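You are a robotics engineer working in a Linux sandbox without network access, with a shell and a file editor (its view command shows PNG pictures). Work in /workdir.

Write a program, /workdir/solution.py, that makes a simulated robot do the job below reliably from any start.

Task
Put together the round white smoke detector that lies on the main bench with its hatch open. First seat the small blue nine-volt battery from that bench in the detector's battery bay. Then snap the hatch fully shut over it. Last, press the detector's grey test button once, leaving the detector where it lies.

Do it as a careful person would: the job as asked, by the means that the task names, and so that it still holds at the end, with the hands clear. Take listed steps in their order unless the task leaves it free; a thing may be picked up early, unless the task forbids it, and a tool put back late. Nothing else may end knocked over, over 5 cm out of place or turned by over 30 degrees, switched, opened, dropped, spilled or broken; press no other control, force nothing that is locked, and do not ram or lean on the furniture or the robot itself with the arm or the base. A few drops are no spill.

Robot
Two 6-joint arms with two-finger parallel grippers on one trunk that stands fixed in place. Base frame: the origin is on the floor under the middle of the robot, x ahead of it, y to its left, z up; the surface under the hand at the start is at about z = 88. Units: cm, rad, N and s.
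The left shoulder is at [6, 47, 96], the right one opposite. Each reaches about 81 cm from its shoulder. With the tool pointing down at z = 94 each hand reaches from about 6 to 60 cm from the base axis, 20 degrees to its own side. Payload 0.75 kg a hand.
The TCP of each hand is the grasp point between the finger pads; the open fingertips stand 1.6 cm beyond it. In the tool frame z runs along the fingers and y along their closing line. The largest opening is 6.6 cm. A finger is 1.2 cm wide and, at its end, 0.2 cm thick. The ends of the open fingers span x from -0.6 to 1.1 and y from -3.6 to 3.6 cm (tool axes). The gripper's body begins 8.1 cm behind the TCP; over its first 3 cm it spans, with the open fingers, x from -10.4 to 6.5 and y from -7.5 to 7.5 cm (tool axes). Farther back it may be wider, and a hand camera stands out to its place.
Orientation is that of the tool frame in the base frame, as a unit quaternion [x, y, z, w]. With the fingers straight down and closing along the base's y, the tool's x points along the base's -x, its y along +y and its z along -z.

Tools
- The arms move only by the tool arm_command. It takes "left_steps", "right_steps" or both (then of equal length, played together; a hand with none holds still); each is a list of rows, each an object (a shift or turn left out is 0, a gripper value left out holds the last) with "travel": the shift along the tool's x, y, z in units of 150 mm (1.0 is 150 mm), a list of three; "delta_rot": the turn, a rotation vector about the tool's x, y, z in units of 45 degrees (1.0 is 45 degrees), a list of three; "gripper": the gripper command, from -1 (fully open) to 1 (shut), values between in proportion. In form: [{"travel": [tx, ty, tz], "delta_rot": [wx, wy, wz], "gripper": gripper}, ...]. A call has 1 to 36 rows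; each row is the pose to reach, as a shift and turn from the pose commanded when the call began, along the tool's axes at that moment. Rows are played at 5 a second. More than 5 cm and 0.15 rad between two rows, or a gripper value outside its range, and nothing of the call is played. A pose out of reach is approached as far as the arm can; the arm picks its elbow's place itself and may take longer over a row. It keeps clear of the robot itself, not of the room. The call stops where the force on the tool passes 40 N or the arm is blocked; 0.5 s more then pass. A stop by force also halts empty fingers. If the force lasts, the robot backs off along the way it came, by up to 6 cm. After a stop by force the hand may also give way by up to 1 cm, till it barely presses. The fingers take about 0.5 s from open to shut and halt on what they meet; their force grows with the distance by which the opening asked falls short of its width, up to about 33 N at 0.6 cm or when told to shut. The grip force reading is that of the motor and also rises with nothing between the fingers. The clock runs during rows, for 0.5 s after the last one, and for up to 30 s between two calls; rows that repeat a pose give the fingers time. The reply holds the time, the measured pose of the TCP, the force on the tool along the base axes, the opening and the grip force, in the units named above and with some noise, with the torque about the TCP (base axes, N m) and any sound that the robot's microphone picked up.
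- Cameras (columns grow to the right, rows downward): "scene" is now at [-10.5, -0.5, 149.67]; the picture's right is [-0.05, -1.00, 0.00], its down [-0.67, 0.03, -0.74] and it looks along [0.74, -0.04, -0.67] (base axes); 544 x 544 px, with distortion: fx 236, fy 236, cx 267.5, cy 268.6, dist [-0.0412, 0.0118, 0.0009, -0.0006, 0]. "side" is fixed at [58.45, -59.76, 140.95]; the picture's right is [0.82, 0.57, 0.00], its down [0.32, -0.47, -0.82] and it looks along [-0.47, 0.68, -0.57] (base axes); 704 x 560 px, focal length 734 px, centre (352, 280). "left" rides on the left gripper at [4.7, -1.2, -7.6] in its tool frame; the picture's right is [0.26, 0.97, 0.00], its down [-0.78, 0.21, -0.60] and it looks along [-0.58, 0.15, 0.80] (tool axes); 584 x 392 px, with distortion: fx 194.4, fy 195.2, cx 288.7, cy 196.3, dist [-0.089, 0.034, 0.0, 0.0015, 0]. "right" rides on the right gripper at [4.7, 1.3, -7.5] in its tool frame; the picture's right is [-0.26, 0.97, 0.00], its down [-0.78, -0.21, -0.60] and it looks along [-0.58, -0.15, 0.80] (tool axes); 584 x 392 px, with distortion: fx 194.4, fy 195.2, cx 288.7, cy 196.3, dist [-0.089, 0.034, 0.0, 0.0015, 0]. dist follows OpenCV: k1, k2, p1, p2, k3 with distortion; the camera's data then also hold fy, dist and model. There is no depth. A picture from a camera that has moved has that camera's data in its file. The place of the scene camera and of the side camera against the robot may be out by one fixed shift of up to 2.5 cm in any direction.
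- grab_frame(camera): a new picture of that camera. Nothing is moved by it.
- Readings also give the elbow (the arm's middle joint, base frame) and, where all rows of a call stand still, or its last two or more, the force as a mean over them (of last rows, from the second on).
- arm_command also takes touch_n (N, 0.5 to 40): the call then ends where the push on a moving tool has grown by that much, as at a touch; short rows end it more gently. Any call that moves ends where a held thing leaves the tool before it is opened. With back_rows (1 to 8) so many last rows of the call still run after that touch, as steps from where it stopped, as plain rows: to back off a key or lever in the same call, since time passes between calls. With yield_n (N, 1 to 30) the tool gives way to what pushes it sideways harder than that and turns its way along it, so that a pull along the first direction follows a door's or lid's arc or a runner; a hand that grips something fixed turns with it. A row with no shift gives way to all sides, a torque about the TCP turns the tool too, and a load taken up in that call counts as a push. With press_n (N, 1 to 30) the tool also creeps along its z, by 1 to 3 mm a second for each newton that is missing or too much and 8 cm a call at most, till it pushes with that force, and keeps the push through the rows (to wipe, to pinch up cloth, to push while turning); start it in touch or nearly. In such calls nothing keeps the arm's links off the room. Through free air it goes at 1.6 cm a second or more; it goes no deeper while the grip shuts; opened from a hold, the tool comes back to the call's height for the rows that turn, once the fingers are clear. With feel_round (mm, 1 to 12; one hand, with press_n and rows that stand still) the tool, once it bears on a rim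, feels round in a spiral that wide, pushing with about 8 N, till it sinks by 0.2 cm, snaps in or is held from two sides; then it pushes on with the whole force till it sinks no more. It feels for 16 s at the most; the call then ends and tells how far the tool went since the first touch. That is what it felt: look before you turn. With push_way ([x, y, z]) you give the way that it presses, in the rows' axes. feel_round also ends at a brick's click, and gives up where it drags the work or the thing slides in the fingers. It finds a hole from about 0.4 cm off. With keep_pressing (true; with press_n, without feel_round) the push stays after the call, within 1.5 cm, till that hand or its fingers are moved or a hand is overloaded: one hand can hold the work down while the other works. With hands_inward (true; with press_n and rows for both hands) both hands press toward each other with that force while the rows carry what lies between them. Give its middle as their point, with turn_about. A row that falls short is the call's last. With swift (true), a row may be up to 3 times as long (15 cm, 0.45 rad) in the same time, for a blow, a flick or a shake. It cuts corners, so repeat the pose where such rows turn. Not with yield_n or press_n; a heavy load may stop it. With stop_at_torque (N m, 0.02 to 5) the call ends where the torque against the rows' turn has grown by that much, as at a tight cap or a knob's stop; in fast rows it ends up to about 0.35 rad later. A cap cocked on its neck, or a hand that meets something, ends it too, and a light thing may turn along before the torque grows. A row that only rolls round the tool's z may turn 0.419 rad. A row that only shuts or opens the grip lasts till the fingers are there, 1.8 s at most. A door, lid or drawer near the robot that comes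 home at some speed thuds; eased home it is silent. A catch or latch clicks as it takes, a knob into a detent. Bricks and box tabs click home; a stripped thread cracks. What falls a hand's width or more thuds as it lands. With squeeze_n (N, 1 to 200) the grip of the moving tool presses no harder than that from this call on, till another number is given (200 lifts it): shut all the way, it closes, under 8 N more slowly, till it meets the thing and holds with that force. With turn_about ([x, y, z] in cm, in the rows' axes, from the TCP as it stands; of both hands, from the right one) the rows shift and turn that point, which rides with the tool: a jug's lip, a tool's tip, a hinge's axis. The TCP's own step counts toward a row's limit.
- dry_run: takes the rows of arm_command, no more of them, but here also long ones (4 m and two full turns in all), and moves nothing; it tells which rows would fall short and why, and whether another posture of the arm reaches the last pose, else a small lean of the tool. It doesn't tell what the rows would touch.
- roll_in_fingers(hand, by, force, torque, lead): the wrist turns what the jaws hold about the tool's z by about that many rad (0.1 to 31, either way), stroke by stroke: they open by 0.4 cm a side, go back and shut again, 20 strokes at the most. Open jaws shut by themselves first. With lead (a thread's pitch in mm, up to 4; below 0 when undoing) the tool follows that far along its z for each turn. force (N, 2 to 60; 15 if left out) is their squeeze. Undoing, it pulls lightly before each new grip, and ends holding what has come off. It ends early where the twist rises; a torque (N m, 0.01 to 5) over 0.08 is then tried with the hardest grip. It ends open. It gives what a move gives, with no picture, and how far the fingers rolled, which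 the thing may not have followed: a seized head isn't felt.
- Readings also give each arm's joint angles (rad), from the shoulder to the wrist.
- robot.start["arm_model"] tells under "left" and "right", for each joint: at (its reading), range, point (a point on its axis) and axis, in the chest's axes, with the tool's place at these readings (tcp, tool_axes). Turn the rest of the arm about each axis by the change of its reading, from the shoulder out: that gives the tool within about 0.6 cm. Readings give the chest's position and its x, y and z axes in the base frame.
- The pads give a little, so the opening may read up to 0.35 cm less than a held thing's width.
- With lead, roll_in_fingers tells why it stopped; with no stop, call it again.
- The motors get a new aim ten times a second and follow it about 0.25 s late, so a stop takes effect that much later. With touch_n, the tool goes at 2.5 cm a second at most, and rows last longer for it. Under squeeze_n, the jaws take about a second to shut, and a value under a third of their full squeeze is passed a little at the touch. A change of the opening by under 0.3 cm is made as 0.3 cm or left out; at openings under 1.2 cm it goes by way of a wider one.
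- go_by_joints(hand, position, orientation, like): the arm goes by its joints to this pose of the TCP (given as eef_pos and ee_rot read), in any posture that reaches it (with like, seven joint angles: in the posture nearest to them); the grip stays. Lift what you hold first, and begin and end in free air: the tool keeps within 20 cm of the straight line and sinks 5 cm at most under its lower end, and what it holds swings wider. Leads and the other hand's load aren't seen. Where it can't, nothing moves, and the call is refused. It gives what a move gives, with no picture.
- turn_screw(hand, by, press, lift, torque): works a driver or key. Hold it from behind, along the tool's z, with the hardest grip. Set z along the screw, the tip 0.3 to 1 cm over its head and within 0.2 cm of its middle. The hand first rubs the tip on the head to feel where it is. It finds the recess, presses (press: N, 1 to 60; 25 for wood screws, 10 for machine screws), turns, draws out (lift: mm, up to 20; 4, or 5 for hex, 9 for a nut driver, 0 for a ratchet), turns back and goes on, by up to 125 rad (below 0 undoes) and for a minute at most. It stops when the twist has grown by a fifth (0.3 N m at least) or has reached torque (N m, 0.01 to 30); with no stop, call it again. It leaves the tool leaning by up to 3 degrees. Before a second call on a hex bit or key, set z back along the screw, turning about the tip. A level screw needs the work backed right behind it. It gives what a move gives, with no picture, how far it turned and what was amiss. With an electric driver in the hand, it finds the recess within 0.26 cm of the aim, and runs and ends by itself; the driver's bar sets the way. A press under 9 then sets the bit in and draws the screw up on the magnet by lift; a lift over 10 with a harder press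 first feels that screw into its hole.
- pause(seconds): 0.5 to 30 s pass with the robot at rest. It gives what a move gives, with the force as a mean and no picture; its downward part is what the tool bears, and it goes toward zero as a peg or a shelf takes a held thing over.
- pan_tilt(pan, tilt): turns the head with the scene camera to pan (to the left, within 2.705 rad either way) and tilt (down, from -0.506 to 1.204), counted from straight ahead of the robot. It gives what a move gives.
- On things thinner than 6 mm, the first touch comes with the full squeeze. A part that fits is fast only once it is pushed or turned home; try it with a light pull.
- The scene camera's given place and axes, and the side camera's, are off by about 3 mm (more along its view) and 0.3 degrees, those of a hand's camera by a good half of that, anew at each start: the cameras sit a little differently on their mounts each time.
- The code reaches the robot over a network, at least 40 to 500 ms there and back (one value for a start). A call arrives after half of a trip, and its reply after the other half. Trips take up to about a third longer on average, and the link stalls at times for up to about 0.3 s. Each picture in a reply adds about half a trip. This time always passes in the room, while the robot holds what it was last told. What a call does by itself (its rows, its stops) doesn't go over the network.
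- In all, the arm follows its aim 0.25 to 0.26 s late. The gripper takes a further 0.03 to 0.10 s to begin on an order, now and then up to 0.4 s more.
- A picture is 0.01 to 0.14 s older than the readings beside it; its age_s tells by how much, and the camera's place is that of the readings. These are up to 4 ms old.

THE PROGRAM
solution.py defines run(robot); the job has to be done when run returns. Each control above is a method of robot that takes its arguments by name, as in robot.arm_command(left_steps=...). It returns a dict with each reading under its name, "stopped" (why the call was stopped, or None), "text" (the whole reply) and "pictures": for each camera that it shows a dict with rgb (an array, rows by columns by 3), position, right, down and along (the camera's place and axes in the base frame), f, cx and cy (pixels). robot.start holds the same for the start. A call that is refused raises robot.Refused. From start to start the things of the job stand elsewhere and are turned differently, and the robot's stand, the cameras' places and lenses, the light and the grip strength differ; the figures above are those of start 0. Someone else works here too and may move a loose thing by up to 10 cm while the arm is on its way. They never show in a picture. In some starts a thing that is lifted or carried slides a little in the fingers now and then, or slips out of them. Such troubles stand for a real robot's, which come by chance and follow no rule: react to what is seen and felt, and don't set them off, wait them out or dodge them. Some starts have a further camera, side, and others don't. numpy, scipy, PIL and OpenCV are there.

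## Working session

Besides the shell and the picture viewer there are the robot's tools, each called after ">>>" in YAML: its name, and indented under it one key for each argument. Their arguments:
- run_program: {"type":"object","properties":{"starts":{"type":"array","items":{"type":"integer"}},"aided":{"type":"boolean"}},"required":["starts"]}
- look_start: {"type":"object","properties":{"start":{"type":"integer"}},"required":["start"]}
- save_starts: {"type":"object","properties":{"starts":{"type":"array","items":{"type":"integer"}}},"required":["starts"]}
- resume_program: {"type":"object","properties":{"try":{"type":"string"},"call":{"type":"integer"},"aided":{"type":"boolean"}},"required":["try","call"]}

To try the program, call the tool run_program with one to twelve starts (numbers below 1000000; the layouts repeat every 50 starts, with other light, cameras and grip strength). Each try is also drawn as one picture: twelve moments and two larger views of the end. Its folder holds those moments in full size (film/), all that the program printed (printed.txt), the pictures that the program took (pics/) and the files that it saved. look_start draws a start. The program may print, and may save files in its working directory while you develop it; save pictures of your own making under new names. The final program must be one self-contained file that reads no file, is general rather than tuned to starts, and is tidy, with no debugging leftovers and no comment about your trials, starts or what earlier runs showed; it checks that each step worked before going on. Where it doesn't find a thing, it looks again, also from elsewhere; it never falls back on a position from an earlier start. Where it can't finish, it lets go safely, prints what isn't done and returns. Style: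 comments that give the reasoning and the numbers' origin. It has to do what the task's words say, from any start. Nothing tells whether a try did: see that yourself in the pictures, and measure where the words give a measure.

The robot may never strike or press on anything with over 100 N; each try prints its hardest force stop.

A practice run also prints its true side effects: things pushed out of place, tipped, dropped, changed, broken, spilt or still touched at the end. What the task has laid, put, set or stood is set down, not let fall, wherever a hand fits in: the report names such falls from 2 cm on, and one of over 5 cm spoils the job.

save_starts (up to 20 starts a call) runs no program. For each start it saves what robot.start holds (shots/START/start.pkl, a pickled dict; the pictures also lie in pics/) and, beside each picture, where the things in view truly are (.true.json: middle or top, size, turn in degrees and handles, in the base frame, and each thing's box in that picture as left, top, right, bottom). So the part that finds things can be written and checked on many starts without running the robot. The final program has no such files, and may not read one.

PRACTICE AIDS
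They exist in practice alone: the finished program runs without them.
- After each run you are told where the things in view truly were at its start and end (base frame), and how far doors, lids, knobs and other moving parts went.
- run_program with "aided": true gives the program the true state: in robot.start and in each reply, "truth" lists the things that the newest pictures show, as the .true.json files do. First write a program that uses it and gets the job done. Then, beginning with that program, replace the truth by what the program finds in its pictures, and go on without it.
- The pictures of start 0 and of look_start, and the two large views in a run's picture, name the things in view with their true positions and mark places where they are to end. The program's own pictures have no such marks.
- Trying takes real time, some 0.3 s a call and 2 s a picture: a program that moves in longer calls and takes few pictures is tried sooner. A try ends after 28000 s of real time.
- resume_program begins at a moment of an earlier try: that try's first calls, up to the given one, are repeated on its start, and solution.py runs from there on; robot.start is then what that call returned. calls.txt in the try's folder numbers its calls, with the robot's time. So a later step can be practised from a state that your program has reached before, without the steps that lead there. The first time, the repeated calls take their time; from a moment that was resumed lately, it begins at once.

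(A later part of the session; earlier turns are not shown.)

```bash
cd /workdir && tail -c +29001 src/40_job.py; cat dev/wrap.py
```

```text
# ======================= dev wrapper =======================
import pickle, traceback, time as _time
np.set_printoptions(precision=2, suppress=True, linewidth=200)
_print=print; _lines=[]; _full=[]
def _log(t): _full.append(t)
def print(*a,**k):
    t=' '.join(map(str,a)); _log(t); _lines.append(t[:130])
class Logged:
    def __init__(s, robot):
        s.r=robot; s.start=robot.start; s.Refused=robot.Refused; s.log=[]; s.tag=''; s.truth={}; s.notes={}
    def __getattr__(s,name):
        def f(**k):
            rep=getattr(s.r,name)(**k); s.log.append((name,s.tag,k,rep))
            s.truth.update({x['name']:x for x in rep.get('truth',[])})
            extra={a:b for a,b in rep.items() if not a.startswith(('left_','right_','chest','head')) and a not in ('text','clock','truth','pictures','taken') and 'joints allow' not in a and 'so far' not in a and b}
            if extra: print('#%d'%len(s.log),s.tag,*extra.values())
            return rep
        return f
    def save(s):
        pickle.dump((s.start,s.log),open('log.pkl','wb')); pickle.dump(s.notes,open('notes.pkl','wb')); open('trace.txt','w').write('\n'.join(_full)+'\n')
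def _v(v): return '['+' '.join('%.1f'%x for x in v)+']'
def _p(T): return '-' if T is None else '%s y%.0f l%.0f'%(_v(T[:3,3]),np.degrees(yaw_of(T)),lean_of(T))
def _trace(name):
    f=getattr(Job,name)
    def g(self,*a,**k):
        rb=self.link.robot; old=rb.tag
        if name not in ('look','see_detector','see_hatch','look_into_bay'): rb.tag=name; _log('>> %s #%d t=%.0f'%(name,len(rb.log),self.link.reading['clock']))
        out='raised'
        try:
            out=f(self,*a,**k); return out
        finally:
            rb.tag=old
            if name=='plan' and out!='raised':
                G=out[1][0]; _log('   plan %s yaw %.0f tilt %.0f %s'%(out[0].name,np.degrees(yaw_of(G)),np.degrees(np.arcsin(G[2,0])),_p(out[2])))
            if name in ('look','inspect_detector','locate_battery','see_hatch') or (name=='see_detector' and old in ('press_button',)):
                tr=rb.truth; t=''
                b,d=tr.get('nine-volt battery'),tr.get('smoke detector')
                if b and d:
                    t='T %s y%.0f l%.0f d %s y%.0f h%.0f'%(_v(apply(inv(flat(*d['centre'][:2],88,np.radians(d['yaw']))),b['centre'])),np.degrees(wrapped(np.radians(b['yaw']-d['yaw']))),b['tilt'],_v(d['centre'][:2]),d['yaw'],tr['battery hatch']['now'])
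                rel=None if self.battery is None or self.detector is None else inv(self.detector)@self.battery
                _log(' #%d %s %s=%s g%.1f d %s | %s | %s'%(len(rb.log),self.hand and self.hand.name[0],name[:9],str(out)[:4],self.hand.gap() if self.hand else 0,_p(self.detector)[:-3],_p(rel),t))
                rb.notes[len(rb.log)-1]=dict(battery=self.battery,detector=self.detector,angle=self.shape.angle,held=self.held,mount=self.hand and self.hand.mount,skew=self.hand and self.hand.skew)
    setattr(Job,name,g)
for _n in 'look see_detector inspect_detector locate_battery plan pick insert set_down let_go push_home sweep_hatch see_hatch shut_hatch press_button survey'.split():
    if hasattr(Job,_n): _trace(_n)
_run=run
def run(robot):
    rb=Logged(robot)
    try: _run(rb)
    except Exception: _lines.append(traceback.format_exc()); _log(_lines[-1])
    finally:
        _print('\n'.join(_lines[-14:]))
        _print('END calls',len(rb.log),'pictures',sum(n=='grab_frame' for n,*_ in rb.log),'clock',[r['clock'] for *_,r in rb.log if 'clock' in r][-1:],'cpu %.0f'%_time.process_time()); rb.save()
```

>>> run_program:
  starts: [5,16,30,3,7,21]
  aided: true

```text
start 5: the program ran to its end; ended at 151 s after 85 calls; force stops 0; side effects: none; picture: runs/016_start5/film.png
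truly, at the start (base frame, cm): nine-volt battery middle [44.6, -1.1, 88.8], turned 18.0 degrees; detector battery bay top [38.0, 9.9, 89.2], turned -90.0 degrees; battery hatch middle [41.1, 10.0, 94.8], turned to 105.0 degrees (shut 0.0, open 105.0); detector test button middle [43.0, 11.0, 92.2], slid to -0.0 (shut 0.0, open 0.4); battery contact springs middle [38.0, 7.5, 90.2], slid to -0.0 (shut 0.0, open 0.5); smoke detector middle [40.0, 10.0, 89.8], turned -90.0 degrees; marked drawer front middle [64.0, 12.0, 90.1], turned -90.0 degrees; filled trim board middle [60.0, -20.0, 88.9], turned -88.0 degrees
truly, at the end (base frame, cm): nine-volt battery middle [38.0, 10.2, 90.0], turned -90.0 degrees; detector battery bay top [37.9, 10.1, 89.2], turned -90.0 degrees; battery hatch middle [37.0, 10.2, 91.6], turned to -0.0 degrees (shut 0.0, open 105.0); detector test button middle [43.0, 11.1, 92.2], slid to -0.0 (shut 0.0, open 0.4); smoke detector middle [39.9, 10.1, 89.8], turned -90.0 degrees; freshly filled sample board middle [35.0, -58.0, 88.9], turned -93.0 degrees; mitred return piece middle [57.0, -40.0, 88.9], turned -90.0 degrees; mitred return piece middle [57.0, -47.5, 88.9], turned -85.0 degrees; filled trim board middle [60.0, -20.0, 88.9], turned -88.0 degrees
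truly, parts that move: battery hatch turns from 0 (shut) to 105 (open) degrees: 105 at the start, -0 to 105 on the way, -0 at the end; detector test button slides from 0 (shut) to 4 (open) mm: -0 at the start, -0 to 4 on the way, -0 at the end; battery contact springs slides from 0 (shut) to 5 (open) mm: -0 at the start, -0 to 1 on the way, 0.8 at the end; glue gun trigger slides from 0 (shut) to 9 (open) mm: -0 at the start, -0 to -0 on the way, -0 at the end; glue gun switch turns from -25 (shut) to 25 (open) degrees: -25 at the start, -25 to -25 on the way, -25 at the end
Trying again: the battery is not where it was.
#75 shut_hatch click
#82 press_button click
Done: the battery is seated, the hatch is shut and the test button has been pressed.
END calls 85 pictures 29 clock [150.8] cpu 17

start 16: the program ran to its end; ended at 203 s after 90 calls; force stops 0; side effects: none; picture: runs/016_start16/film.png
truly, at the start (base frame, cm): nine-volt battery middle [32.5, -5.7, 88.8], turned -174.0 degrees; detector battery bay top [43.0, 4.9, 89.2], turned -90.0 degrees; battery hatch middle [46.1, 5.0, 94.8], turned to 105.0 degrees (shut 0.0, open 105.0); detector test button middle [48.0, 6.0, 92.2], slid to -0.0 (shut 0.0, open 0.4); battery contact springs middle [43.0, 2.5, 90.2], slid to -0.0 (shut 0.0, open 0.5); smoke detector middle [45.0, 5.0, 89.8], turned -90.0 degrees; marked drawer front middle [69.0, 7.0, 90.1], turned -90.0 degrees
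truly, at the end (base frame, cm): nine-volt battery middle [42.9, 5.3, 90.0], turned -91.0 degrees; detector battery bay top [42.8, 5.2, 89.2], turned -91.0 degrees; battery hatch middle [41.8, 5.3, 91.6], turned to -0.0 degrees (shut 0.0, open 105.0); detector test button middle [47.8, 6.2, 92.2], slid to -0.0 (shut 0.0, open 0.4); freshly filled sample board middle [40.0, -63.0, 88.9], turned -93.0 degrees; smoke detector middle [44.8, 5.2, 89.8], turned -91.0 degrees; battery contact springs middle [42.8, 2.6, 90.2], slid to 0.08 (shut 0.0, open 0.5); mitred return piece middle [62.0, -45.0, 88.9], turned -90.0 degrees
truly, parts that move: battery hatch turns from 0 (shut) to 105 (open) degrees: 105 at the start, -0 to 105 on the way, -0 at the end; detector test button slides from 0 (shut) to 4 (open) mm: -0 at the start, -0 to 4 on the way, -0 at the end; battery contact springs slides from 0 (shut) to 5 (open) mm: -0 at the start, -0 to 0.8 on the way, 0.8 at the end; glue gun trigger slides from 0 (shut) to 9 (open) mm: -0 at the start, -0 to -0 on the way, -0 at the end; right runner screw slides from 0 (shut) to 14 (open) mm: 14 at the start, 14 to 14 on the way, 14 at the end
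Trying again: the battery is not in sight.
#81 shut_hatch click
#87 press_button click
Done: the battery is seated, the hatch is shut and the test button has been pressed.
END calls 90 pictures 31 clock [203.0] cpu 25

start 30: the program ran to its end; ended at 134 s after 56 calls; force stops 0; side effects: none; picture: runs/016_start30/film.png
truly, at the start (base frame, cm): nine-volt battery middle [51.3, -10.6, 88.8], turned -26.0 degrees; detector battery bay top [43.0, -0.1, 89.2], turned -90.0 degrees; battery hatch middle [46.1, 0.0, 94.8], turned to 105.0 degrees (shut 0.0, open 105.0); detector test button middle [48.0, 1.0, 92.2], slid to -0.0 (shut 0.0, open 0.4); battery contact springs middle [43.0, -2.5, 90.2], slid to -0.0 (shut 0.0, open 0.5); smoke detector middle [45.0, 0.0, 89.8], turned -90.0 degrees; filled trim board middle [65.0, -30.0, 88.9], turned -88.0 degrees
truly, at the end (base frame, cm): nine-volt battery middle [43.2, 0.0, 90.0], turned -90.0 degrees; detector battery bay top [43.0, -0.1, 89.2], turned -90.0 degrees; battery hatch middle [42.1, 0.0, 91.6], turned to -0.0 degrees (shut 0.0, open 105.0); detector test button middle [48.0, 1.0, 92.2], slid to -0.0 (shut 0.0, open 0.4); battery contact springs middle [43.0, -2.6, 90.2], slid to 0.08 (shut 0.0, open 0.5); freshly filled sample board middle [40.0, -68.0, 88.9], turned -93.0 degrees; smoke detector middle [45.0, 0.0, 89.8], turned -90.0 degrees
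truly, parts that move: battery hatch turns from 0 (shut) to 105 (open) degrees: 105 at the start, -0 to 105 on the way, -0 at the end; detector test button slides from 0 (shut) to 4 (open) mm: -0 at the start, -0 to 4 on the way, -0 at the end; battery contact springs slides from 0 (shut) to 5 (open) mm: -0 at the start, -0 to 0.8 on the way, 0.8 at the end; glue gun switch turns from -25 (shut) to 25 (open) degrees: -25 at the start, -25 to -25 on the way, -25 at the end; glue gun trigger slides from 0 (shut) to 9 (open) mm: -0 at the start, -0 to -0 on the way, -0 at the end
#46 shut_hatch click
#53 press_button click
Done: the battery is seated, the hatch is shut and the test button has been pressed.
END calls 56 pictures 19 clock [133.3] cpu 10

start 3: the program ran to its end; ended at 132 s after 68 calls; force stops 0; side effects: none; picture: runs/016_start3/film.png
truly, at the start (base frame, cm): nine-volt battery middle [41.9, -18.9, 88.8], turned 9.0 degrees; detector battery bay top [38.0, 4.9, 89.2], turned -90.0 degrees; battery hatch middle [41.1, 5.0, 94.8], turned to 105.0 degrees (shut 0.0, open 105.0); detector test button middle [43.0, 6.0, 92.2], slid to -0.0 (shut 0.0, open 0.4); battery contact springs middle [38.0, 2.5, 90.2], slid to -0.0 (shut 0.0, open 0.5); smoke detector middle [40.0, 5.0, 89.8], turned -90.0 degrees; filled trim board middle [60.0, -25.0, 88.9], turned -88.0 degrees; marked drawer front middle [64.0, 7.0, 90.1], turned -90.0 degrees
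truly, at the end (base frame, cm): nine-volt battery middle [37.8, 5.0, 90.0], turned -90.0 degrees; detector battery bay top [38.0, 4.8, 89.2], turned -90.0 degrees; battery hatch middle [37.0, 4.9, 91.6], turned to -0.0 degrees (shut 0.0, open 105.0); detector test button middle [42.9, 6.0, 92.2], slid to -0.0 (shut 0.0, open 0.4); freshly filled sample board middle [35.0, -63.0, 88.9], turned -93.0 degrees; smoke detector middle [40.0, 4.9, 89.8], turned -90.0 degrees; battery contact springs middle [38.0, 2.3, 90.2], slid to 0.08 (shut 0.0, open 0.5); mitred return piece middle [57.0, -45.0, 88.9], turned -90.0 degrees; filled trim board middle [60.0, -25.0, 88.9], turned -88.0 degrees; mitred return piece middle [57.0, -52.5, 88.9], turned -85.0 degrees
truly, parts that move: battery hatch turns from 0 (shut) to 105 (open) degrees: 105 at the start, -0 to 105 on the way, -0 at the end; detector test button slides from 0 (shut) to 4 (open) mm: -0 at the start, -0 to 4 on the way, -0 at the end; battery contact springs slides from 0 (shut) to 5 (open) mm: -0 at the start, -0 to 0.8 on the way, 0.8 at the end; glue gun switch turns from -25 (shut) to 25 (open) degrees: -25 at the start, -25 to -25 on the way, -25 at the end; glue gun trigger slides from 0 (shut) to 9 (open) mm: -0 at the start, -0 to -0 on the way, -0 at the end; middle runner screw slides from 0 (shut) to 14 (open) mm: 0 at the start, 0 to 0 on the way, 0 at the end
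#18 pick stopped in row 5 (right hand): the held thing left the tool; the commanded pose is now the measured one the held thing le
Trying again: the battery has slipped from the fingers.
#58 shut_hatch click
#65 press_button click
Done: the battery is seated, the hatch is shut and the test button has been pressed.
END calls 68 pictures 23 clock [131.8] cpu 10

start 7: the program ran to its end; ended at 154 s after 74 calls; force stops 0; side effects: none; picture: runs/016_start7/film.png
truly, at the start (base frame, cm): nine-volt battery middle [46.9, -12.6, 88.8], turned 93.0 degrees; detector battery bay top [43.0, 4.9, 89.2], turned -90.0 degrees; battery hatch middle [46.1, 5.0, 94.8], turned to 105.0 degrees (shut 0.0, open 105.0); detector test button middle [48.0, 6.0, 92.2], slid to -0.0 (shut 0.0, open 0.4); battery contact springs middle [43.0, 2.5, 90.2], slid to -0.0 (shut 0.0, open 0.5); smoke detector middle [45.0, 5.0, 89.8], turned -90.0 degrees; filled trim board middle [65.0, -25.0, 88.9], turned -88.0 degrees
truly, at the end (base frame, cm): nine-volt battery middle [42.8, 5.3, 90.0], turned -91.0 degrees; detector battery bay top [42.8, 5.2, 89.2], turned -91.0 degrees; battery hatch middle [41.8, 5.3, 91.6], turned to -0.0 degrees (shut 0.0, open 105.0); detector test button middle [47.8, 6.3, 92.2], slid to -0.0 (shut 0.0, open 0.4); freshly filled sample board middle [40.0, -63.0, 88.9], turned -93.0 degrees; smoke detector middle [44.8, 5.3, 89.8], turned -91.0 degrees; battery contact springs middle [42.8, 2.7, 90.2], slid to 0.08 (shut 0.0, open 0.5); mitred return piece middle [62.0, -45.0, 88.9], turned -90.0 degrees
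truly, parts that move: battery hatch turns from 0 (shut) to 105 (open) degrees: 105 at the start, -0 to 105 on the way, -0 at the end; detector test button slides from 0 (shut) to 4 (open) mm: -0 at the start, -0 to 4 on the way, -0 at the end; battery contact springs slides from 0 (shut) to 5 (open) mm: -0 at the start, -0 to 0.8 on the way, 0.8 at the end; glue gun switch turns from -25 (shut) to 25 (open) degrees: -25 at the start, -25 to -25 on the way, -25 at the end; glue gun trigger slides from 0 (shut) to 9 (open) mm: -0 at the start, -0 to -0 on the way, -0 at the end
#65 shut_hatch click
#71 press_button click
Done: the battery is seated, the hatch is shut and the test button has been pressed.
END calls 74 pictures 26 clock [153.6] cpu 14

start 21: the program ran to its end; ended at 102 s after 51 calls; force stops 0; side effects: none; picture: runs/016_start21/film.png
truly, at the start (base frame, cm): nine-volt battery middle [32.6, -15.5, 88.8], turned -4.0 degrees; detector battery bay top [33.0, 4.9, 89.2], turned -90.0 degrees; battery hatch middle [36.1, 5.0, 94.8], turned to 105.0 degrees (shut 0.0, open 105.0); detector test button middle [38.0, 6.0, 92.2], slid to -0.0 (shut 0.0, open 0.4); battery contact springs middle [33.0, 2.5, 90.2], slid to -0.0 (shut 0.0, open 0.5); smoke detector middle [35.0, 5.0, 89.8], turned -90.0 degrees; marked drawer front middle [59.0, 7.0, 90.1], turned -90.0 degrees; filled trim board middle [55.0, -25.0, 88.9], turned -88.0 degrees
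truly, at the end (base frame, cm): nine-volt battery middle [32.9, 4.7, 90.0], turned -90.0 degrees; detector battery bay top [32.9, 4.6, 89.2], turned -90.0 degrees; battery hatch middle [31.9, 4.7, 91.6], turned to -0.0 degrees (shut 0.0, open 105.0); detector test button middle [37.9, 5.8, 92.2], slid to -0.0 (shut 0.0, open 0.4); mitred return piece middle [52.0, -45.0, 88.9], turned -90.0 degrees; smoke detector middle [34.9, 4.7, 89.8], turned -90.0 degrees; freshly filled sample board middle [30.0, -63.0, 88.9], turned -93.0 degrees; battery contact springs middle [32.9, 2.1, 90.2], slid to 0.08 (shut 0.0, open 0.5); filled trim board middle [55.0, -25.0, 88.9], turned -88.0 degrees; mitred return piece middle [52.0, -52.5, 88.9], turned -85.0 degrees; middle runner screw middle [59.0, 45.0, 91.0], slid to 0.0 (shut 0.0, open 1.4)
truly, parts that move: battery hatch turns from 0 (shut) to 105 (open) degrees: 105 at the start, -0 to 105 on the way, -0 at the end; detector test button slides from 0 (shut) to 4 (open) mm: -0 at the start, -0 to 4 on the way, -0 at the end; battery contact springs slides from 0 (shut) to 5 (open) mm: -0 at the start, -0 to 1.4 on the way, 0.8 at the end; middle runner screw slides from 0 (shut) to 14 (open) mm: 0 at the start, 0 to 0 on the way, 0 at the end; glue gun switch turns from -25 (shut) to 25 (open) degrees: -25 at the start, -25 to -25 on the way, -25 at the end; glue gun trigger slides from 0 (shut) to 9 (open) mm: -0 at the start, -0 to -0 on the way, -0 at the end
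#41 shut_hatch click
#48 press_button click
Done: the battery is seated, the hatch is shut and the test button has been pressed.
END calls 51 pictures 17 clock [102.4] cpu 8
```

```bash
cd /workdir && for s in 5 16 30; do echo "=== $s"; cut -c1-190 runs/016_start$s/trace.txt; done
```

```text
=== 5
>> survey #2 t=0
>> inspect_detector #6 t=6
 #8 r inspect_d=True g6.6 d [40.1 9.2 87.4] y-86 | - | T [11.1 4.6 0.8] y108 l0 d [40.0 10.0] y-90 h105
>> locate_battery #8 t=13
 #10 r locate_ba=None g6.6 d [40.1 9.2 87.4] y-86 | [11.3 3.3 0.6] y109 l8 | T [11.1 4.6 0.8] y108 l0 d [40.0 10.0] y-90 h105
>> plan #10 t=15
   plan right yaw 90 tilt 27 [31.4 0.3 88.2] y-100 l0
>> pick #10 t=15
 #12 r look=True g6.6 d [39.1 8.8 87.9] y-85 | [11.0 4.5 0.9] y108 l7 | T [11.1 4.6 0.8] y108 l0 d [40.0 10.0] y-90 h105
 #14 r look=True g6.6 d [39.2 8.8 87.7] y-84 | [19.9 1.4 0.9] y106 l1 | T [19.6 1.8 0.8] y107 l0 d [40.0 10.0] y-90 h105
Trying again: the battery is not where it was.
>> let_go #14 t=23
>> inspect_detector #15 t=26
 #18 r inspect_d=True g6.6 d [39.8 9.2 87.7] y-85 | [20.2 1.1 0.8] y106 l1 | T [19.6 1.8 0.8] y107 l0 d [40.0 10.0] y-90 h105
>> locate_battery #18 t=30
 #20 r locate_ba=None g6.6 d [39.8 9.2 87.7] y-85 | [19.0 -0.4 0.7] y106 l8 | T [19.6 1.8 0.8] y107 l0 d [40.0 10.0] y-90 h105
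>> plan #20 t=32
   plan right yaw 180 tilt 0 [31.4 0.3 88.6] y-60 l0
>> pick #20 t=32
 #22 r look=Fals g5.0 d [39.8 9.2 87.7] y-85 | [20.1 -0.1 0.5] y106 l6 | T [19.6 1.8 0.8] y107 l0 d [40.0 10.0] y-90 h105
 #24 r look=Fals g5.0 d [39.8 9.2 87.7] y-85 | [19.9 0.5 0.8] y106 l3 | T [19.6 1.8 0.8] y107 l0 d [40.0 10.0] y-90 h105
 #26 r look=Fals g5.0 d [39.8 9.2 87.7] y-85 | [19.8 0.6 0.9] y106 l3 | T [19.6 1.8 0.8] y107 l0 d [40.0 10.0] y-90 h105
 #30 r look=Fals g2.5 d [39.8 9.2 87.7] y-85 | [20.0 0.6 3.3] y106 l1 | T [19.7 1.8 3.2] y107 l0 d [40.0 10.0] y-90 h105
>> set_down #30 t=49
 #32 r look=True g2.5 d [39.9 9.4 87.8] y-86 | [8.4 -9.0 3.4] y26 l4 | T [8.3 -9.0 3.2] y26 l4 d [40.0 10.0] y-90 h105
 #36 r look=Fals g4.9 d [39.9 9.4 87.8] y-86 | [8.3 -9.3 0.9] y26 l2 | T [8.2 -9.3 0.8] y25 l0 d [40.0 10.0] y-90 h105
>> plan #36 t=60
   plan left yaw 90 tilt 25 -
>> inspect_detector #36 t=60
 #40 l inspect_d=True g6.6 d [39.8 10.4 88.0] y-88 | [9.5 -9.0 0.7] y27 l2 | T [8.2 -9.3 0.8] y25 l0 d [40.0 10.0] y-90 h105
>> plan #40 t=69
   plan left yaw 90 tilt 25 -
>> pick #40 t=69
 #42 l look=True g6.6 d [39.5 10.8 87.7] y-87 | [8.1 -9.3 0.8] y25 l3 | T [8.2 -9.3 0.8] y25 l0 d [40.0 10.0] y-90 h105
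 #44 l look=Fals g6.6 d [39.5 10.8 87.7] y-87 | [8.2 -9.2 0.8] y26 l3 | T [8.2 -9.3 0.8] y25 l0 d [40.0 10.0] y-90 h105
 #46 l look=Fals g6.6 d [39.5 10.8 87.7] y-87 | [8.2 -9.2 0.9] y26 l4 | T [8.2 -9.3 0.8] y25 l0 d [40.0 10.0] y-90 h105
 #50 l look=Fals g4.8 d [39.5 10.8 87.7] y-87 | [8.3 -9.0 3.7] y26 l1 | T [8.3 -9.1 3.7] y26 l1 d [40.0 10.0] y-90 h105
>> insert #50 t=85
 #52 l look=True g4.8 d [39.9 11.0 87.6] y-87 | [0.3 -8.8 5.6] y-0 l1 | T [0.3 -8.9 5.5] y0 l1 d [40.0 10.0] y-90 h105
 #54 l look=True g4.8 d [40.0 10.5 87.7] y-87 | [-0.3 -2.2 4.6] y0 l1 | T [-0.3 -2.3 4.6] y0 l2 d [40.0 10.0] y-90 h105
 #56 l look=True g4.8 d [40.0 10.5 87.7] y-87 | [0.1 -2.0 5.0] y0 l0 | T [0.1 -2.0 5.1] y0 l2 d [40.0 10.0] y-90 h105
 #58 l look=True g4.8 d [40.0 10.5 87.7] y-87 | [0.5 -1.9 4.1] y-0 l1 | T [0.5 -1.9 4.2] y0 l2 d [40.0 10.0] y-90 h105
 #62 l look=True g6.5 d [39.9 10.8 87.7] y-87 | [0.5 -2.0 3.0] y3 l27 | T [0.5 -2.0 3.1] y3 l27 d [40.0 10.0] y-90 h105
>> push_home #62 t=101
 #67 l look=True g6.6 d [39.9 10.8 87.7] y-87 | [-0.1 -1.9 2.1] y0 l3 | T [0.0 -2.0 2.0] y0 l0 d [40.0 10.1] y-90 h105
>> shut_hatch #67 t=110
>> sweep_hatch #67 t=110
 #71 l see_hatch=27.0 g6.6 d [40.1 10.6 87.8] y-87 | [-0.3 -2.1 2.0] y1 l3 | T [0.0 -2.0 2.0] y0 l0 d [40.0 10.1] y-90 h25
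#75 shut_hatch click
 #78 l see_hatch=2.0 g6.6 d [40.3 10.5 87.7] y-87 | [-0.3 -2.3 2.0] y1 l3 | T [0.0 -2.0 2.0] y0 l0 d [40.0 10.1] y-90 h-0
>> press_button #78 t=134
 #80 l see_detec=True g0.0 d [40.2 10.2 87.7] y-88 | [-0.6 -2.1 2.1] y1 l3 | T [0.0 -2.0 2.0] y0 l0 d [40.0 10.1] y-90 h-0
#82 press_button click
Done: the battery is seated, the hatch is shut and the test button has been pressed.
=== 16
>> survey #2 t=0
>> inspect_detector #6 t=6
 #8 r inspect_d=True g6.6 d [44.6 5.0 87.5] y-85 | - | T [10.7 -12.5 0.8] y-84 l0 d [45.0 5.0] y-90 h105
>> locate_battery #8 t=13
 #10 r locate_ba=None g6.6 d [44.3 6.1 87.7] y-84 | [10.9 -12.5 0.3] y-84 l4 | T [10.7 -12.5 0.8] y-84 l0 d [45.0 5.0] y-90 h105
>> plan #10 t=17
   plan left yaw -90 tilt -14 [40.6 20.2 88.5] y-100 l0
>> inspect_detector #10 t=17
 #13 l inspect_d=True g6.6 d [45.1 4.6 87.5] y-88 | [10.1 -12.5 0.5] y-80 l4 | T [10.7 -12.5 0.8] y-84 l0 d [45.0 5.0] y-90 h105
>> plan #13 t=29
   plan left yaw 90 tilt 25 -
>> pick #13 t=29
 #15 l look=Fals g6.6 d [45.1 4.6 87.5] y-88 | [11.0 -13.1 0.9] y-85 l4 | T [10.7 -12.5 0.8] y-84 l0 d [45.0 5.0] y-90 h105
 #17 l look=rais g6.6 d [45.1 4.6 87.5] y-88 | [11.0 -13.1 0.9] y-85 l4 | T [10.4 -4.8 0.8] y-83 l0 d [45.0 5.0] y-90 h105
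Trying again: the battery is not in sight.
>> let_go #17 t=38
>> inspect_detector #18 t=44
 #21 l inspect_d=True g6.6 d [44.8 4.6 88.0] y-89 | [11.3 -12.7 0.4] y-84 l4 | T [10.4 -4.8 0.8] y-83 l0 d [45.0 5.0] y-90 h105
>> locate_battery #21 t=48
 #23 l locate_ba=None g6.6 d [44.8 4.6 88.0] y-89 | [10.5 -5.0 0.0] y-82 l2 | T [10.4 -4.8 0.8] y-83 l0 d [45.0 5.0] y-90 h105
>> plan #23 t=51
   plan right yaw -90 tilt 14 [43.6 -6.8 88.8] y-120 l0
>> inspect_detector #23 t=51
 #26 r inspect_d=True g6.6 d [44.6 4.9 87.5] y-85 | [10.5 -5.4 0.6] y-86 l2 | T [10.4 -4.8 0.8] y-83 l0 d [45.0 5.0] y-90 h105
>> plan #26 t=65
   plan right yaw -0 tilt -14 [43.6 -6.8 88.3] y-80 l0
>> pick #26 t=65
 #28 r look=True g5.0 d [44.0 5.4 87.6] y-84 | [10.4 -4.5 0.4] y-84 l1 | T [10.4 -4.8 0.8] y-83 l0 d [45.0 5.0] y-90 h105
 #30 r look=Fals g5.0 d [44.0 5.4 87.6] y-84 | [10.4 -4.4 0.7] y-83 l2 | T [10.4 -4.8 0.8] y-83 l0 d [45.0 5.0] y-90 h105
 #32 r look=Fals g5.0 d [44.0 5.4 87.6] y-84 | [10.5 -4.5 0.9] y-83 l2 | T [10.4 -4.8 0.8] y-83 l0 d [45.0 5.0] y-90 h105
 #35 r look=True g2.5 d [44.0 5.4 87.5] y-84 | [10.6 -4.4 3.5] y-84 l1 | T [10.6 -4.8 3.5] y-83 l0 d [45.0 5.0] y-90 h105
>> set_down #35 t=82
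 #37 r look=Fals g2.5 d [44.0 5.4 87.5] y-84 | [12.1 -1.9 3.2] y4 l0 | T [12.3 -1.5 3.4] y4 l2 d [45.0 5.0] y-90 h105
 #41 r look=True g4.9 d [43.7 4.9 87.6] y-84 | [11.7 -1.3 0.6] y3 l1 | T [12.1 -1.2 0.8] y4 l0 d [45.0 5.0] y-90 h105
>> plan #41 t=94
   plan right yaw 90 tilt 33 -
>> pick #41 t=94
 #44 r look=True g6.6 d [44.1 5.0 87.7] y-85 | [12.0 -1.2 0.8] y4 l1 | T [12.1 -1.2 0.8] y4 l0 d [45.0 5.0] y-90 h105
 #46 r look=True g6.6 d [44.1 5.2 87.6] y-85 | [12.0 -1.2 0.9] y4 l2 | T [12.1 -1.2 0.8] y4 l0 d [45.0 5.0] y-90 h105
 #48 r look=Fals g6.6 d [44.1 5.2 87.6] y-85 | [12.1 -1.2 0.9] y4 l3 | T [12.1 -1.2 0.8] y4 l0 d [45.0 5.0] y-90 h105
 #51 r look=True g4.8 d [44.1 5.2 87.6] y-85 | [12.4 -1.4 3.0] y4 l1 | T [12.5 -1.4 3.1] y4 l1 d [45.0 5.0] y-90 h105
>> insert #51 t=110
 #53 r look=True g4.8 d [45.0 5.8 87.7] y-85 | [0.9 -9.3 4.9] y0 l1 | T [0.9 -9.3 4.9] y1 l1 d [45.0 5.0] y-90 h105
 #55 r look=True g4.7 d [45.1 5.2 87.7] y-85 | [-0.4 -2.2 4.9] y1 l9 | T [-0.4 -2.3 5.0] y1 l6 d [45.0 5.0] y-90 h105
 #57 r look=True g4.7 d [45.1 5.2 87.7] y-85 | [0.3 -1.8 5.0] y0 l2 | T [0.3 -1.9 5.0] y0 l3 d [45.0 5.0] y-90 h105
 #59 r look=True g4.7 d [45.1 5.2 87.7] y-85 | [0.4 -2.0 4.0] y-0 l1 | T [0.5 -2.0 4.0] y0 l3 d [45.0 5.0] y-90 h105
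 #63 r look=True g6.6 d [45.0 5.7 87.6] y-84 | [0.3 -1.8 2.8] y-0 l25 | T [0.4 -2.0 3.0] y0 l27 d [45.0 5.0] y-90 h105
>> push_home #63 t=130
 #68 r look=True g6.6 d [45.0 5.7 87.6] y-85 | [-0.1 -1.9 2.2] y-0 l2 | T [0.0 -2.0 2.0] y0 l0 d [45.0 5.1] y-90 h105
>> shut_hatch #68 t=139
>> sweep_hatch #68 t=139
>> inspect_detector #68 t=139
 #72 l inspect_d=True g6.6 d [45.0 4.6 87.5] y-88 | [-1.1 -1.8 2.3] y3 l2 | T [0.0 -2.0 2.0] y0 l0 d [45.0 5.1] y-90 h105
 #78 l see_hatch=22.0 g6.6 d [44.9 4.4 88.1] y-89 | [-1.1 -1.7 1.6] y4 l2 | T [0.0 -2.0 2.0] y0 l0 d [45.0 5.1] y-90 h22
#81 shut_hatch click
 #84 l see_hatch=2.0 g6.6 d [45.0 4.5 88.0] y-90 | [-1.1 -1.8 1.7] y5 l2 | T [-0.1 -1.9 2.0] y0 l0 d [44.8 5.2] y-91 h-0
>> press_button #84 t=187
 #86 l see_detec=True g0.0 d [44.9 4.6 87.9] y-90 | [-1.0 -1.7 1.9] y5 l2 | T [-0.1 -1.9 2.0] y0 l0 d [44.8 5.2] y-91 h-0
#87 press_button click
Done: the battery is seated, the hatch is shut and the test button has been pressed.
=== 30
>> survey #2 t=0
>> inspect_detector #6 t=8
 #8 r inspect_d=True g6.6 d [44.8 1.0 87.1] y-91 | - | T [10.6 6.3 0.8] y64 l0 d [45.0 0.0] y-90 h105
>> locate_battery #8 t=14
 #10 r locate_ba=None g6.6 d [44.8 1.0 87.1] y-91 | [11.2 6.4 1.3] y63 l5 | T [10.6 6.3 0.8] y64 l0 d [45.0 0.0] y-90 h105
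>> plan #10 t=18
   plan right yaw 90 tilt 33 -
>> pick #10 t=18
 #12 r look=True g6.6 d [44.5 0.7 88.1] y-90 | [10.4 6.3 0.8] y64 l3 | T [10.6 6.3 0.8] y64 l0 d [45.0 0.0] y-90 h105
 #14 r look=Fals g6.6 d [44.5 0.7 88.1] y-90 | [10.5 6.3 0.5] y65 l1 | T [10.6 6.3 0.8] y64 l0 d [45.0 0.0] y-90 h105
 #16 r look=True g6.6 d [44.4 0.5 87.7] y-88 | [10.6 6.2 0.9] y64 l0 | T [10.6 6.3 0.8] y64 l0 d [45.0 0.0] y-90 h105
 #20 r look=True g4.8 d [44.4 0.5 87.7] y-89 | [10.7 6.0 2.9] y64 l1 | T [10.7 6.1 2.8] y64 l0 d [45.0 0.0] y-90 h105
>> insert #20 t=36
 #23 r look=True g4.8 d [44.0 2.1 87.9] y-87 | [1.9 -7.7 4.8] y-2 l3 | T [2.0 -7.8 4.8] y-2 l3 d [45.0 0.0] y-90 h105
 #25 r look=True g4.8 d [44.1 2.1 88.0] y-87 | [0.2 -8.4 5.3] y0 l1 | T [0.2 -8.5 5.3] y0 l1 d [45.0 0.0] y-90 h105
 #27 r look=True g4.8 d [44.2 1.6 88.1] y-87 | [-0.5 -2.3 5.0] y0 l1 | T [-0.4 -2.4 5.0] y1 l1 d [45.0 0.0] y-90 h105
 #29 r look=True g4.8 d [44.1 1.7 88.1] y-87 | [0.3 -1.9 4.6] y0 l1 | T [0.3 -1.9 4.6] y0 l1 d [45.0 0.0] y-90 h105
 #31 r look=True g4.8 d [44.1 1.8 88.1] y-87 | [0.5 -1.9 4.1] y0 l0 | T [0.5 -1.9 4.0] y0 l2 d [45.0 0.0] y-90 h105
 #35 r look=True g6.5 d [44.3 1.7 87.9] y-88 | [0.6 -1.8 2.8] y-1 l28 | T [0.7 -2.0 3.1] y-1 l28 d [45.0 0.0] y-90 h105
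>> push_home #35 t=72
 #40 r look=True g6.6 d [44.3 1.6 87.9] y-87 | [-0.1 -1.7 2.1] y0 l1 | T [-0.0 -1.8 2.0] y0 l0 d [44.9 0.0] y-90 h105
>> shut_hatch #40 t=83
>> sweep_hatch #40 t=83
 #44 r see_hatch=30.0 g6.6 d [44.4 1.4 88.1] y-87 | [-0.3 -1.8 1.8] y-0 l1 | T [-0.0 -1.8 2.0] y0 l0 d [44.9 0.0] y-90 h26
#46 shut_hatch click
 #49 r see_hatch=2.0 g6.6 d [44.9 1.6 88.2] y-88 | [-0.1 -2.3 1.8] y0 l1 | T [-0.0 -1.8 2.0] y0 l0 d [45.1 0.1] y-90 h-0
>> press_button #49 t=111
 #51 r see_detec=True g0.0 d [44.8 1.1 87.8] y-90 | [-0.6 -2.3 2.2] y2 l1 | T [-0.0 -1.8 2.0] y0 l0 d [45.1 0.1] y-90 h-0
#53 press_button click
Done: the battery is seated, the hatch is shut and the test button has been pressed.
```

```bash
cd /workdir && for s in 3 7 21; do echo "=== $s"; cut -c1-190 runs/016_start$s/trace.txt; done; cat dev/show.py
```

```text
=== 3
>> survey #2 t=0
>> inspect_detector #6 t=7
 #8 r inspect_d=True g6.6 d [39.9 5.5 87.1] y-91 | - | T [23.9 1.9 0.8] y99 l0 d [40.0 5.0] y-90 h105
>> locate_battery #8 t=12
 #10 r locate_ba=None g6.6 d [39.9 5.5 87.1] y-91 | [24.3 2.5 0.6] y99 l4 | T [23.9 1.9 0.8] y99 l0 d [40.0 5.0] y-90 h105
>> plan #10 t=16
   plan right yaw 90 tilt 33 -
>> pick #10 t=16
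 #12 r look=Fals g6.6 d [39.9 5.5 87.1] y-91 | [24.3 2.2 1.0] y99 l3 | T [23.9 1.9 0.8] y99 l0 d [40.0 5.0] y-90 h105
 #14 r look=Fals g6.6 d [39.9 5.5 87.1] y-91 | [24.3 2.0 1.0] y100 l3 | T [23.9 1.9 0.8] y99 l0 d [40.0 5.0] y-90 h105
 #16 r look=Fals g6.6 d [39.9 5.5 87.1] y-91 | [24.3 2.0 1.0] y100 l2 | T [23.9 1.9 0.8] y99 l0 d [40.0 5.0] y-90 h105
#18 pick stopped in row 5 (right hand): the held thing left the tool; the commanded pose is now the measured one the held thing left the tool; the commanded pose is now the measured one
Trying again: the battery has slipped from the fingers.
>> let_go #18 t=28
>> inspect_detector #19 t=30
 #22 r inspect_d=True g6.6 d [39.9 5.4 87.3] y-91 | [24.3 1.8 3.3] y100 l1 | T [24.0 1.6 0.8] y101 l0 d [40.0 5.0] y-90 h105
>> locate_battery #22 t=35
 #24 r locate_ba=None g6.6 d [39.9 5.4 87.3] y-91 | [24.4 2.2 0.5] y101 l4 | T [24.0 1.6 0.8] y101 l0 d [40.0 5.0] y-90 h105
>> plan #24 t=38
   plan right yaw 90 tilt 33 -
>> pick #24 t=38
 #26 r look=Fals g6.6 d [39.9 5.4 87.3] y-91 | [24.4 1.9 0.9] y101 l3 | T [24.0 1.6 0.8] y101 l0 d [40.0 5.0] y-90 h105
 #28 r look=Fals g6.6 d [39.9 5.4 87.3] y-91 | [24.4 1.8 0.9] y102 l2 | T [24.0 1.6 0.8] y101 l0 d [40.0 5.0] y-90 h105
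 #30 r look=Fals g6.6 d [39.9 5.4 87.3] y-91 | [24.4 1.7 0.9] y103 l2 | T [24.0 1.6 0.8] y101 l0 d [40.0 5.0] y-90 h105
 #33 r look=Fals g4.8 d [39.9 5.4 87.3] y-91 | [24.4 1.5 3.1] y103 l1 | T [24.1 1.4 3.2] y102 l1 d [40.0 5.0] y-90 h105
>> insert #33 t=50
 #36 r look=True g4.7 d [39.7 5.6 88.0] y-90 | [0.6 -8.0 3.7] y-1 l4 | T [0.6 -8.0 3.7] y-1 l6 d [40.0 5.0] y-90 h105
 #38 r look=True g4.7 d [39.6 5.7 88.0] y-90 | [0.2 -8.3 4.8] y0 l1 | T [0.2 -8.4 4.8] y0 l3 d [40.0 5.0] y-90 h105
 #40 r look=True g4.7 d [39.7 5.7 88.0] y-89 | [0.4 -2.1 4.9] y-0 l1 | T [0.5 -2.2 4.9] y0 l2 d [40.0 5.0] y-90 h105
 #42 r look=True g4.7 d [39.6 5.7 88.0] y-90 | [0.3 -1.8 4.3] y0 l1 | T [0.3 -1.9 4.3] y0 l1 d [40.0 5.0] y-90 h105
 #46 r look=True g6.6 d [39.7 5.6 87.9] y-90 | [-0.0 -1.9 2.1] y-0 l4 | T [-0.1 -2.1 2.0] y0 l0 d [40.0 5.0] y-90 h105
>> push_home #46 t=78
 #51 r look=True g6.6 d [39.8 5.5 87.8] y-91 | [-0.1 -2.0 2.1] y-0 l4 | T [-0.0 -2.2 2.0] y0 l0 d [40.0 5.1] y-90 h105
>> shut_hatch #51 t=88
>> sweep_hatch #51 t=88
 #55 r see_hatch=23.0 g6.6 d [40.0 5.6 87.9] y-91 | [0.1 -2.2 2.0] y-0 l4 | T [-0.0 -2.2 2.0] y0 l0 d [40.0 5.1] y-90 h25
#58 shut_hatch click
 #61 r see_hatch=2.0 g6.6 d [40.1 5.4 87.8] y-91 | [-0.1 -2.3 2.2] y-0 l4 | T [-0.0 -2.2 2.0] y0 l0 d [40.0 5.0] y-90 h-0
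>> press_button #61 t=113
 #63 r see_detec=True g0.0 d [39.9 5.5 87.6] y-91 | [-0.1 -2.2 2.3] y-0 l4 | T [-0.0 -2.2 2.0] y0 l0 d [40.0 5.0] y-90 h-0
#65 press_button click
Done: the battery is seated, the hatch is shut and the test button has been pressed.
=== 7
>> survey #2 t=0
>> inspect_detector #6 t=6
 #8 r inspect_d=True g6.6 d [45.1 4.9 88.5] y-89 | - | T [17.6 1.9 0.8] y-177 l0 d [45.0 5.0] y-90 h105
>> locate_battery #8 t=12
 #14 r locate_ba=None g6.6 d [45.1 4.9 88.5] y-89 | [17.4 1.8 0.6] y-178 l1 | T [17.6 1.9 0.8] y-177 l0 d [45.0 5.0] y-90 h105
>> plan #14 t=24
   plan right yaw 180 tilt 0 [35.2 -4.4 89.3] y-140 l0
>> pick #14 t=24
 #16 r look=Fals g5.0 d [45.1 4.9 88.5] y-89 | [17.1 0.9 0.5] y-176 l1 | T [17.6 1.9 0.8] y-177 l0 d [45.0 5.0] y-90 h105
 #18 r look=Fals g5.0 d [45.1 4.9 88.5] y-89 | [17.2 1.2 0.2] y-176 l3 | T [17.6 1.9 0.8] y-177 l0 d [45.0 5.0] y-90 h105
 #20 r look=Fals g5.0 d [45.1 4.9 88.5] y-89 | [17.1 1.3 0.1] y-176 l4 | T [17.6 1.9 0.8] y-177 l0 d [45.0 5.0] y-90 h105
 #23 r look=Fals g2.5 d [45.1 4.9 88.5] y-89 | [17.3 1.3 2.6] y-177 l1 | T [17.7 1.8 3.2] y-177 l0 d [45.0 5.0] y-90 h105
>> set_down #23 t=42
 #25 r look=Fals g2.5 d [45.1 4.9 88.5] y-89 | [9.2 -10.0 2.8] y-51 l1 | T [9.7 -9.2 3.6] y-52 l3 d [45.0 5.0] y-90 h105
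 #29 r look=Fals g4.9 d [45.1 4.9 88.5] y-89 | [9.3 -10.3 -0.0] y-49 l2 | T [9.8 -9.4 0.8] y-50 l0 d [45.0 5.0] y-90 h105
>> plan #29 t=52
   plan left yaw 90 tilt 25 -
>> inspect_detector #29 t=52
 #33 l inspect_d=True g6.6 d [45.2 4.8 87.8] y-88 | [9.0 -10.5 0.7] y-50 l2 | T [9.8 -9.4 0.8] y-50 l0 d [45.0 5.0] y-90 h105
>> plan #33 t=66
   plan left yaw 90 tilt 25 -
>> pick #33 t=66
 #36 l look=True g6.6 d [44.6 4.9 87.9] y-89 | [9.8 -9.3 0.8] y-50 l2 | T [9.8 -9.4 0.8] y-50 l0 d [45.0 5.0] y-90 h105
 #38 l look=Fals g6.6 d [44.6 4.9 87.9] y-89 | [9.8 -9.4 0.8] y-50 l3 | T [9.8 -9.4 0.8] y-50 l0 d [45.0 5.0] y-90 h105
 #40 l look=Fals g6.6 d [44.6 4.9 87.9] y-89 | [9.8 -9.4 0.8] y-51 l3 | T [9.8 -9.4 0.8] y-50 l0 d [45.0 5.0] y-90 h105
 #43 l look=Fals g4.7 d [44.6 4.9 87.9] y-89 | [9.7 -9.4 2.9] y-51 l2 | T [9.7 -9.3 3.0] y-50 l1 d [45.0 5.0] y-90 h105
>> insert #43 t=88
 #45 l look=True g4.7 d [44.7 4.7 87.8] y-89 | [0.3 -8.5 5.3] y0 l1 | T [0.3 -8.5 5.2] y1 l1 d [45.0 5.0] y-90 h105
 #47 l look=True g4.7 d [44.7 4.7 87.9] y-89 | [0.2 -1.9 4.9] y-0 l1 | T [0.1 -2.0 4.9] y0 l1 d [45.0 5.0] y-90 h105
 #49 l look=True g4.7 d [44.8 4.7 87.9] y-89 | [0.2 -1.9 4.2] y1 l0 | T [0.1 -1.9 4.2] y0 l1 d [45.0 5.0] y-90 h105
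 #53 l look=True g6.6 d [44.8 4.8 87.9] y-90 | [-0.0 -1.8 2.0] y1 l5 | T [0.0 -2.0 2.0] y0 l0 d [45.0 5.1] y-90 h105
>> push_home #53 t=104
 #58 l look=True g6.6 d [44.8 4.9 87.8] y-90 | [-0.0 -1.8 2.1] y1 l4 | T [-0.1 -2.0 2.0] y0 l0 d [45.0 5.1] y-90 h105
>> shut_hatch #58 t=113
>> sweep_hatch #58 t=113
 #62 l see_hatch=28.0 g6.6 d [45.0 5.0 87.9] y-90 | [0.1 -2.1 2.0] y1 l4 | T [-0.1 -2.0 2.0] y0 l0 d [45.0 5.1] y-90 h24
#65 shut_hatch click
 #68 l see_hatch=1.0 g6.6 d [45.0 5.0 87.9] y-90 | [0.0 -2.1 2.0] y1 l4 | T [-0.1 -2.0 2.0] y0 l0 d [44.9 5.2] y-91 h-0
>> press_button #68 t=138
 #70 l see_detec=True g0.0 d [45.0 4.9 87.8] y-90 | [-0.0 -2.1 2.1] y1 l4 | T [-0.1 -2.0 2.0] y0 l0 d [44.9 5.2] y-91 h-0
#71 press_button click
Done: the battery is seated, the hatch is shut and the test button has been pressed.
=== 21
>> survey #2 t=0
>> inspect_detector #6 t=6
 #8 r inspect_d=True g6.6 d [35.0 4.6 87.8] y-89 | - | T [20.5 -2.4 0.8] y86 l0 d [35.0 5.0] y-90 h105
>> locate_battery #8 t=12
 #10 r locate_ba=None g6.6 d [35.0 4.6 87.8] y-89 | [20.9 -2.9 0.0] y85 l3 | T [20.5 -2.4 0.8] y86 l0 d [35.0 5.0] y-90 h105
>> plan #10 t=15
   plan right yaw 90 tilt 33 -
>> pick #10 t=15
 #12 r look=Fals g6.6 d [35.0 4.6 87.8] y-89 | [20.2 -3.0 1.0] y85 l1 | T [20.5 -2.4 0.8] y86 l0 d [35.0 5.0] y-90 h105
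 #14 r look=Fals g6.6 d [35.0 4.6 87.8] y-89 | [20.2 -2.9 0.8] y85 l1 | T [20.5 -2.4 0.8] y86 l0 d [35.0 5.0] y-90 h105
 #16 r look=Fals g6.6 d [35.0 4.6 87.8] y-89 | [20.2 -2.8 0.9] y85 l1 | T [20.5 -2.4 0.8] y86 l0 d [35.0 5.0] y-90 h105
 #19 r look=Fals g4.8 d [35.0 4.6 87.8] y-89 | [20.2 -3.1 3.3] y85 l1 | T [20.5 -2.6 3.4] y86 l0 d [35.0 5.0] y-90 h105
>> insert #19 t=26
 #22 r look=True g4.8 d [35.4 4.2 87.5] y-91 | [0.4 -8.4 5.0] y1 l1 | T [0.4 -8.5 5.0] y1 l2 d [35.0 5.0] y-90 h105
 #24 r look=True g4.8 d [35.3 4.3 87.5] y-90 | [0.2 -2.2 5.0] y0 l1 | T [0.3 -2.3 5.0] y0 l1 d [35.0 5.0] y-90 h105
 #26 r look=True g4.8 d [35.4 4.3 87.5] y-90 | [0.4 -1.9 3.8] y0 l1 | T [0.4 -1.9 3.8] y0 l1 d [35.0 5.0] y-90 h105
 #30 r look=True g6.5 d [35.2 4.1 87.5] y-90 | [-0.1 -1.8 2.1] y0 l3 | T [-0.0 -1.9 2.0] y0 l0 d [34.9 4.8] y-90 h105
>> push_home #30 t=52
 #35 r look=True g6.6 d [35.3 4.2 87.5] y-90 | [-0.1 -1.8 2.1] y0 l3 | T [-0.0 -2.0 2.0] y0 l0 d [35.0 4.9] y-90 h105
>> shut_hatch #35 t=61
>> sweep_hatch #35 t=61
 #39 r see_hatch=28.0 g6.6 d [35.4 4.2 87.6] y-90 | [-0.1 -1.9 2.0] y0 l3 | T [-0.0 -2.0 2.0] y0 l0 d [35.0 4.9] y-90 h22
#41 shut_hatch click
 #44 r see_hatch=2.0 g6.6 d [35.7 4.1 87.6] y-90 | [-0.2 -2.2 2.0] y-0 l3 | T [-0.0 -1.9 2.0] y0 l0 d [34.9 4.8] y-89 h-0
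>> press_button #44 t=85
 #46 r see_detec=True g0.0 d [35.4 4.3 87.4] y-90 | [-0.1 -1.9 2.2] y-0 l3 | T [-0.0 -1.9 2.0] y0 l0 d [34.9 4.8] y-89 h-0
#48 press_button click
Done: the battery is seated, the hatch is shut and the test button has been pressed.
exec(open('/workdir/dev/lib.py').read())
r,s=int(sys.argv[1]),int(sys.argv[2]); want=[int(x)-1 for x in sys.argv[3].split(',')]; what=sys.argv[4] if len(sys.argv)>4 else 'db'
ims=[]
for i,tag,c,p,v,n,tr in noted(rundir(r,s)):
    if i not in want: continue
    if n is None or what=='raw':
        ims.append(label(cv2.resize(p['rgb'][:, 96:488],(560,560)),f'#{i+1} {tag}')); continue
    sh=Detector(n['angle']); items=[]
    if 'd' in what:
        vv=v.behind([BATTERY_BOX],n['battery']) if n['battery'] is not None else v
        items.append((n['detector'],vv.visible(sh.edges,n['detector'])))
    if 'b' in what and n['battery'] is not None:
        items.append((n['battery'],v.behind(sh.solids,n['detector']).visible(battery_edges,n['battery'])))
    ims.append(label(overlay(p['rgb'],v,items,size=560),f'#{i+1} {tag}'))
sheet(ims,min(3,len(ims)))
```

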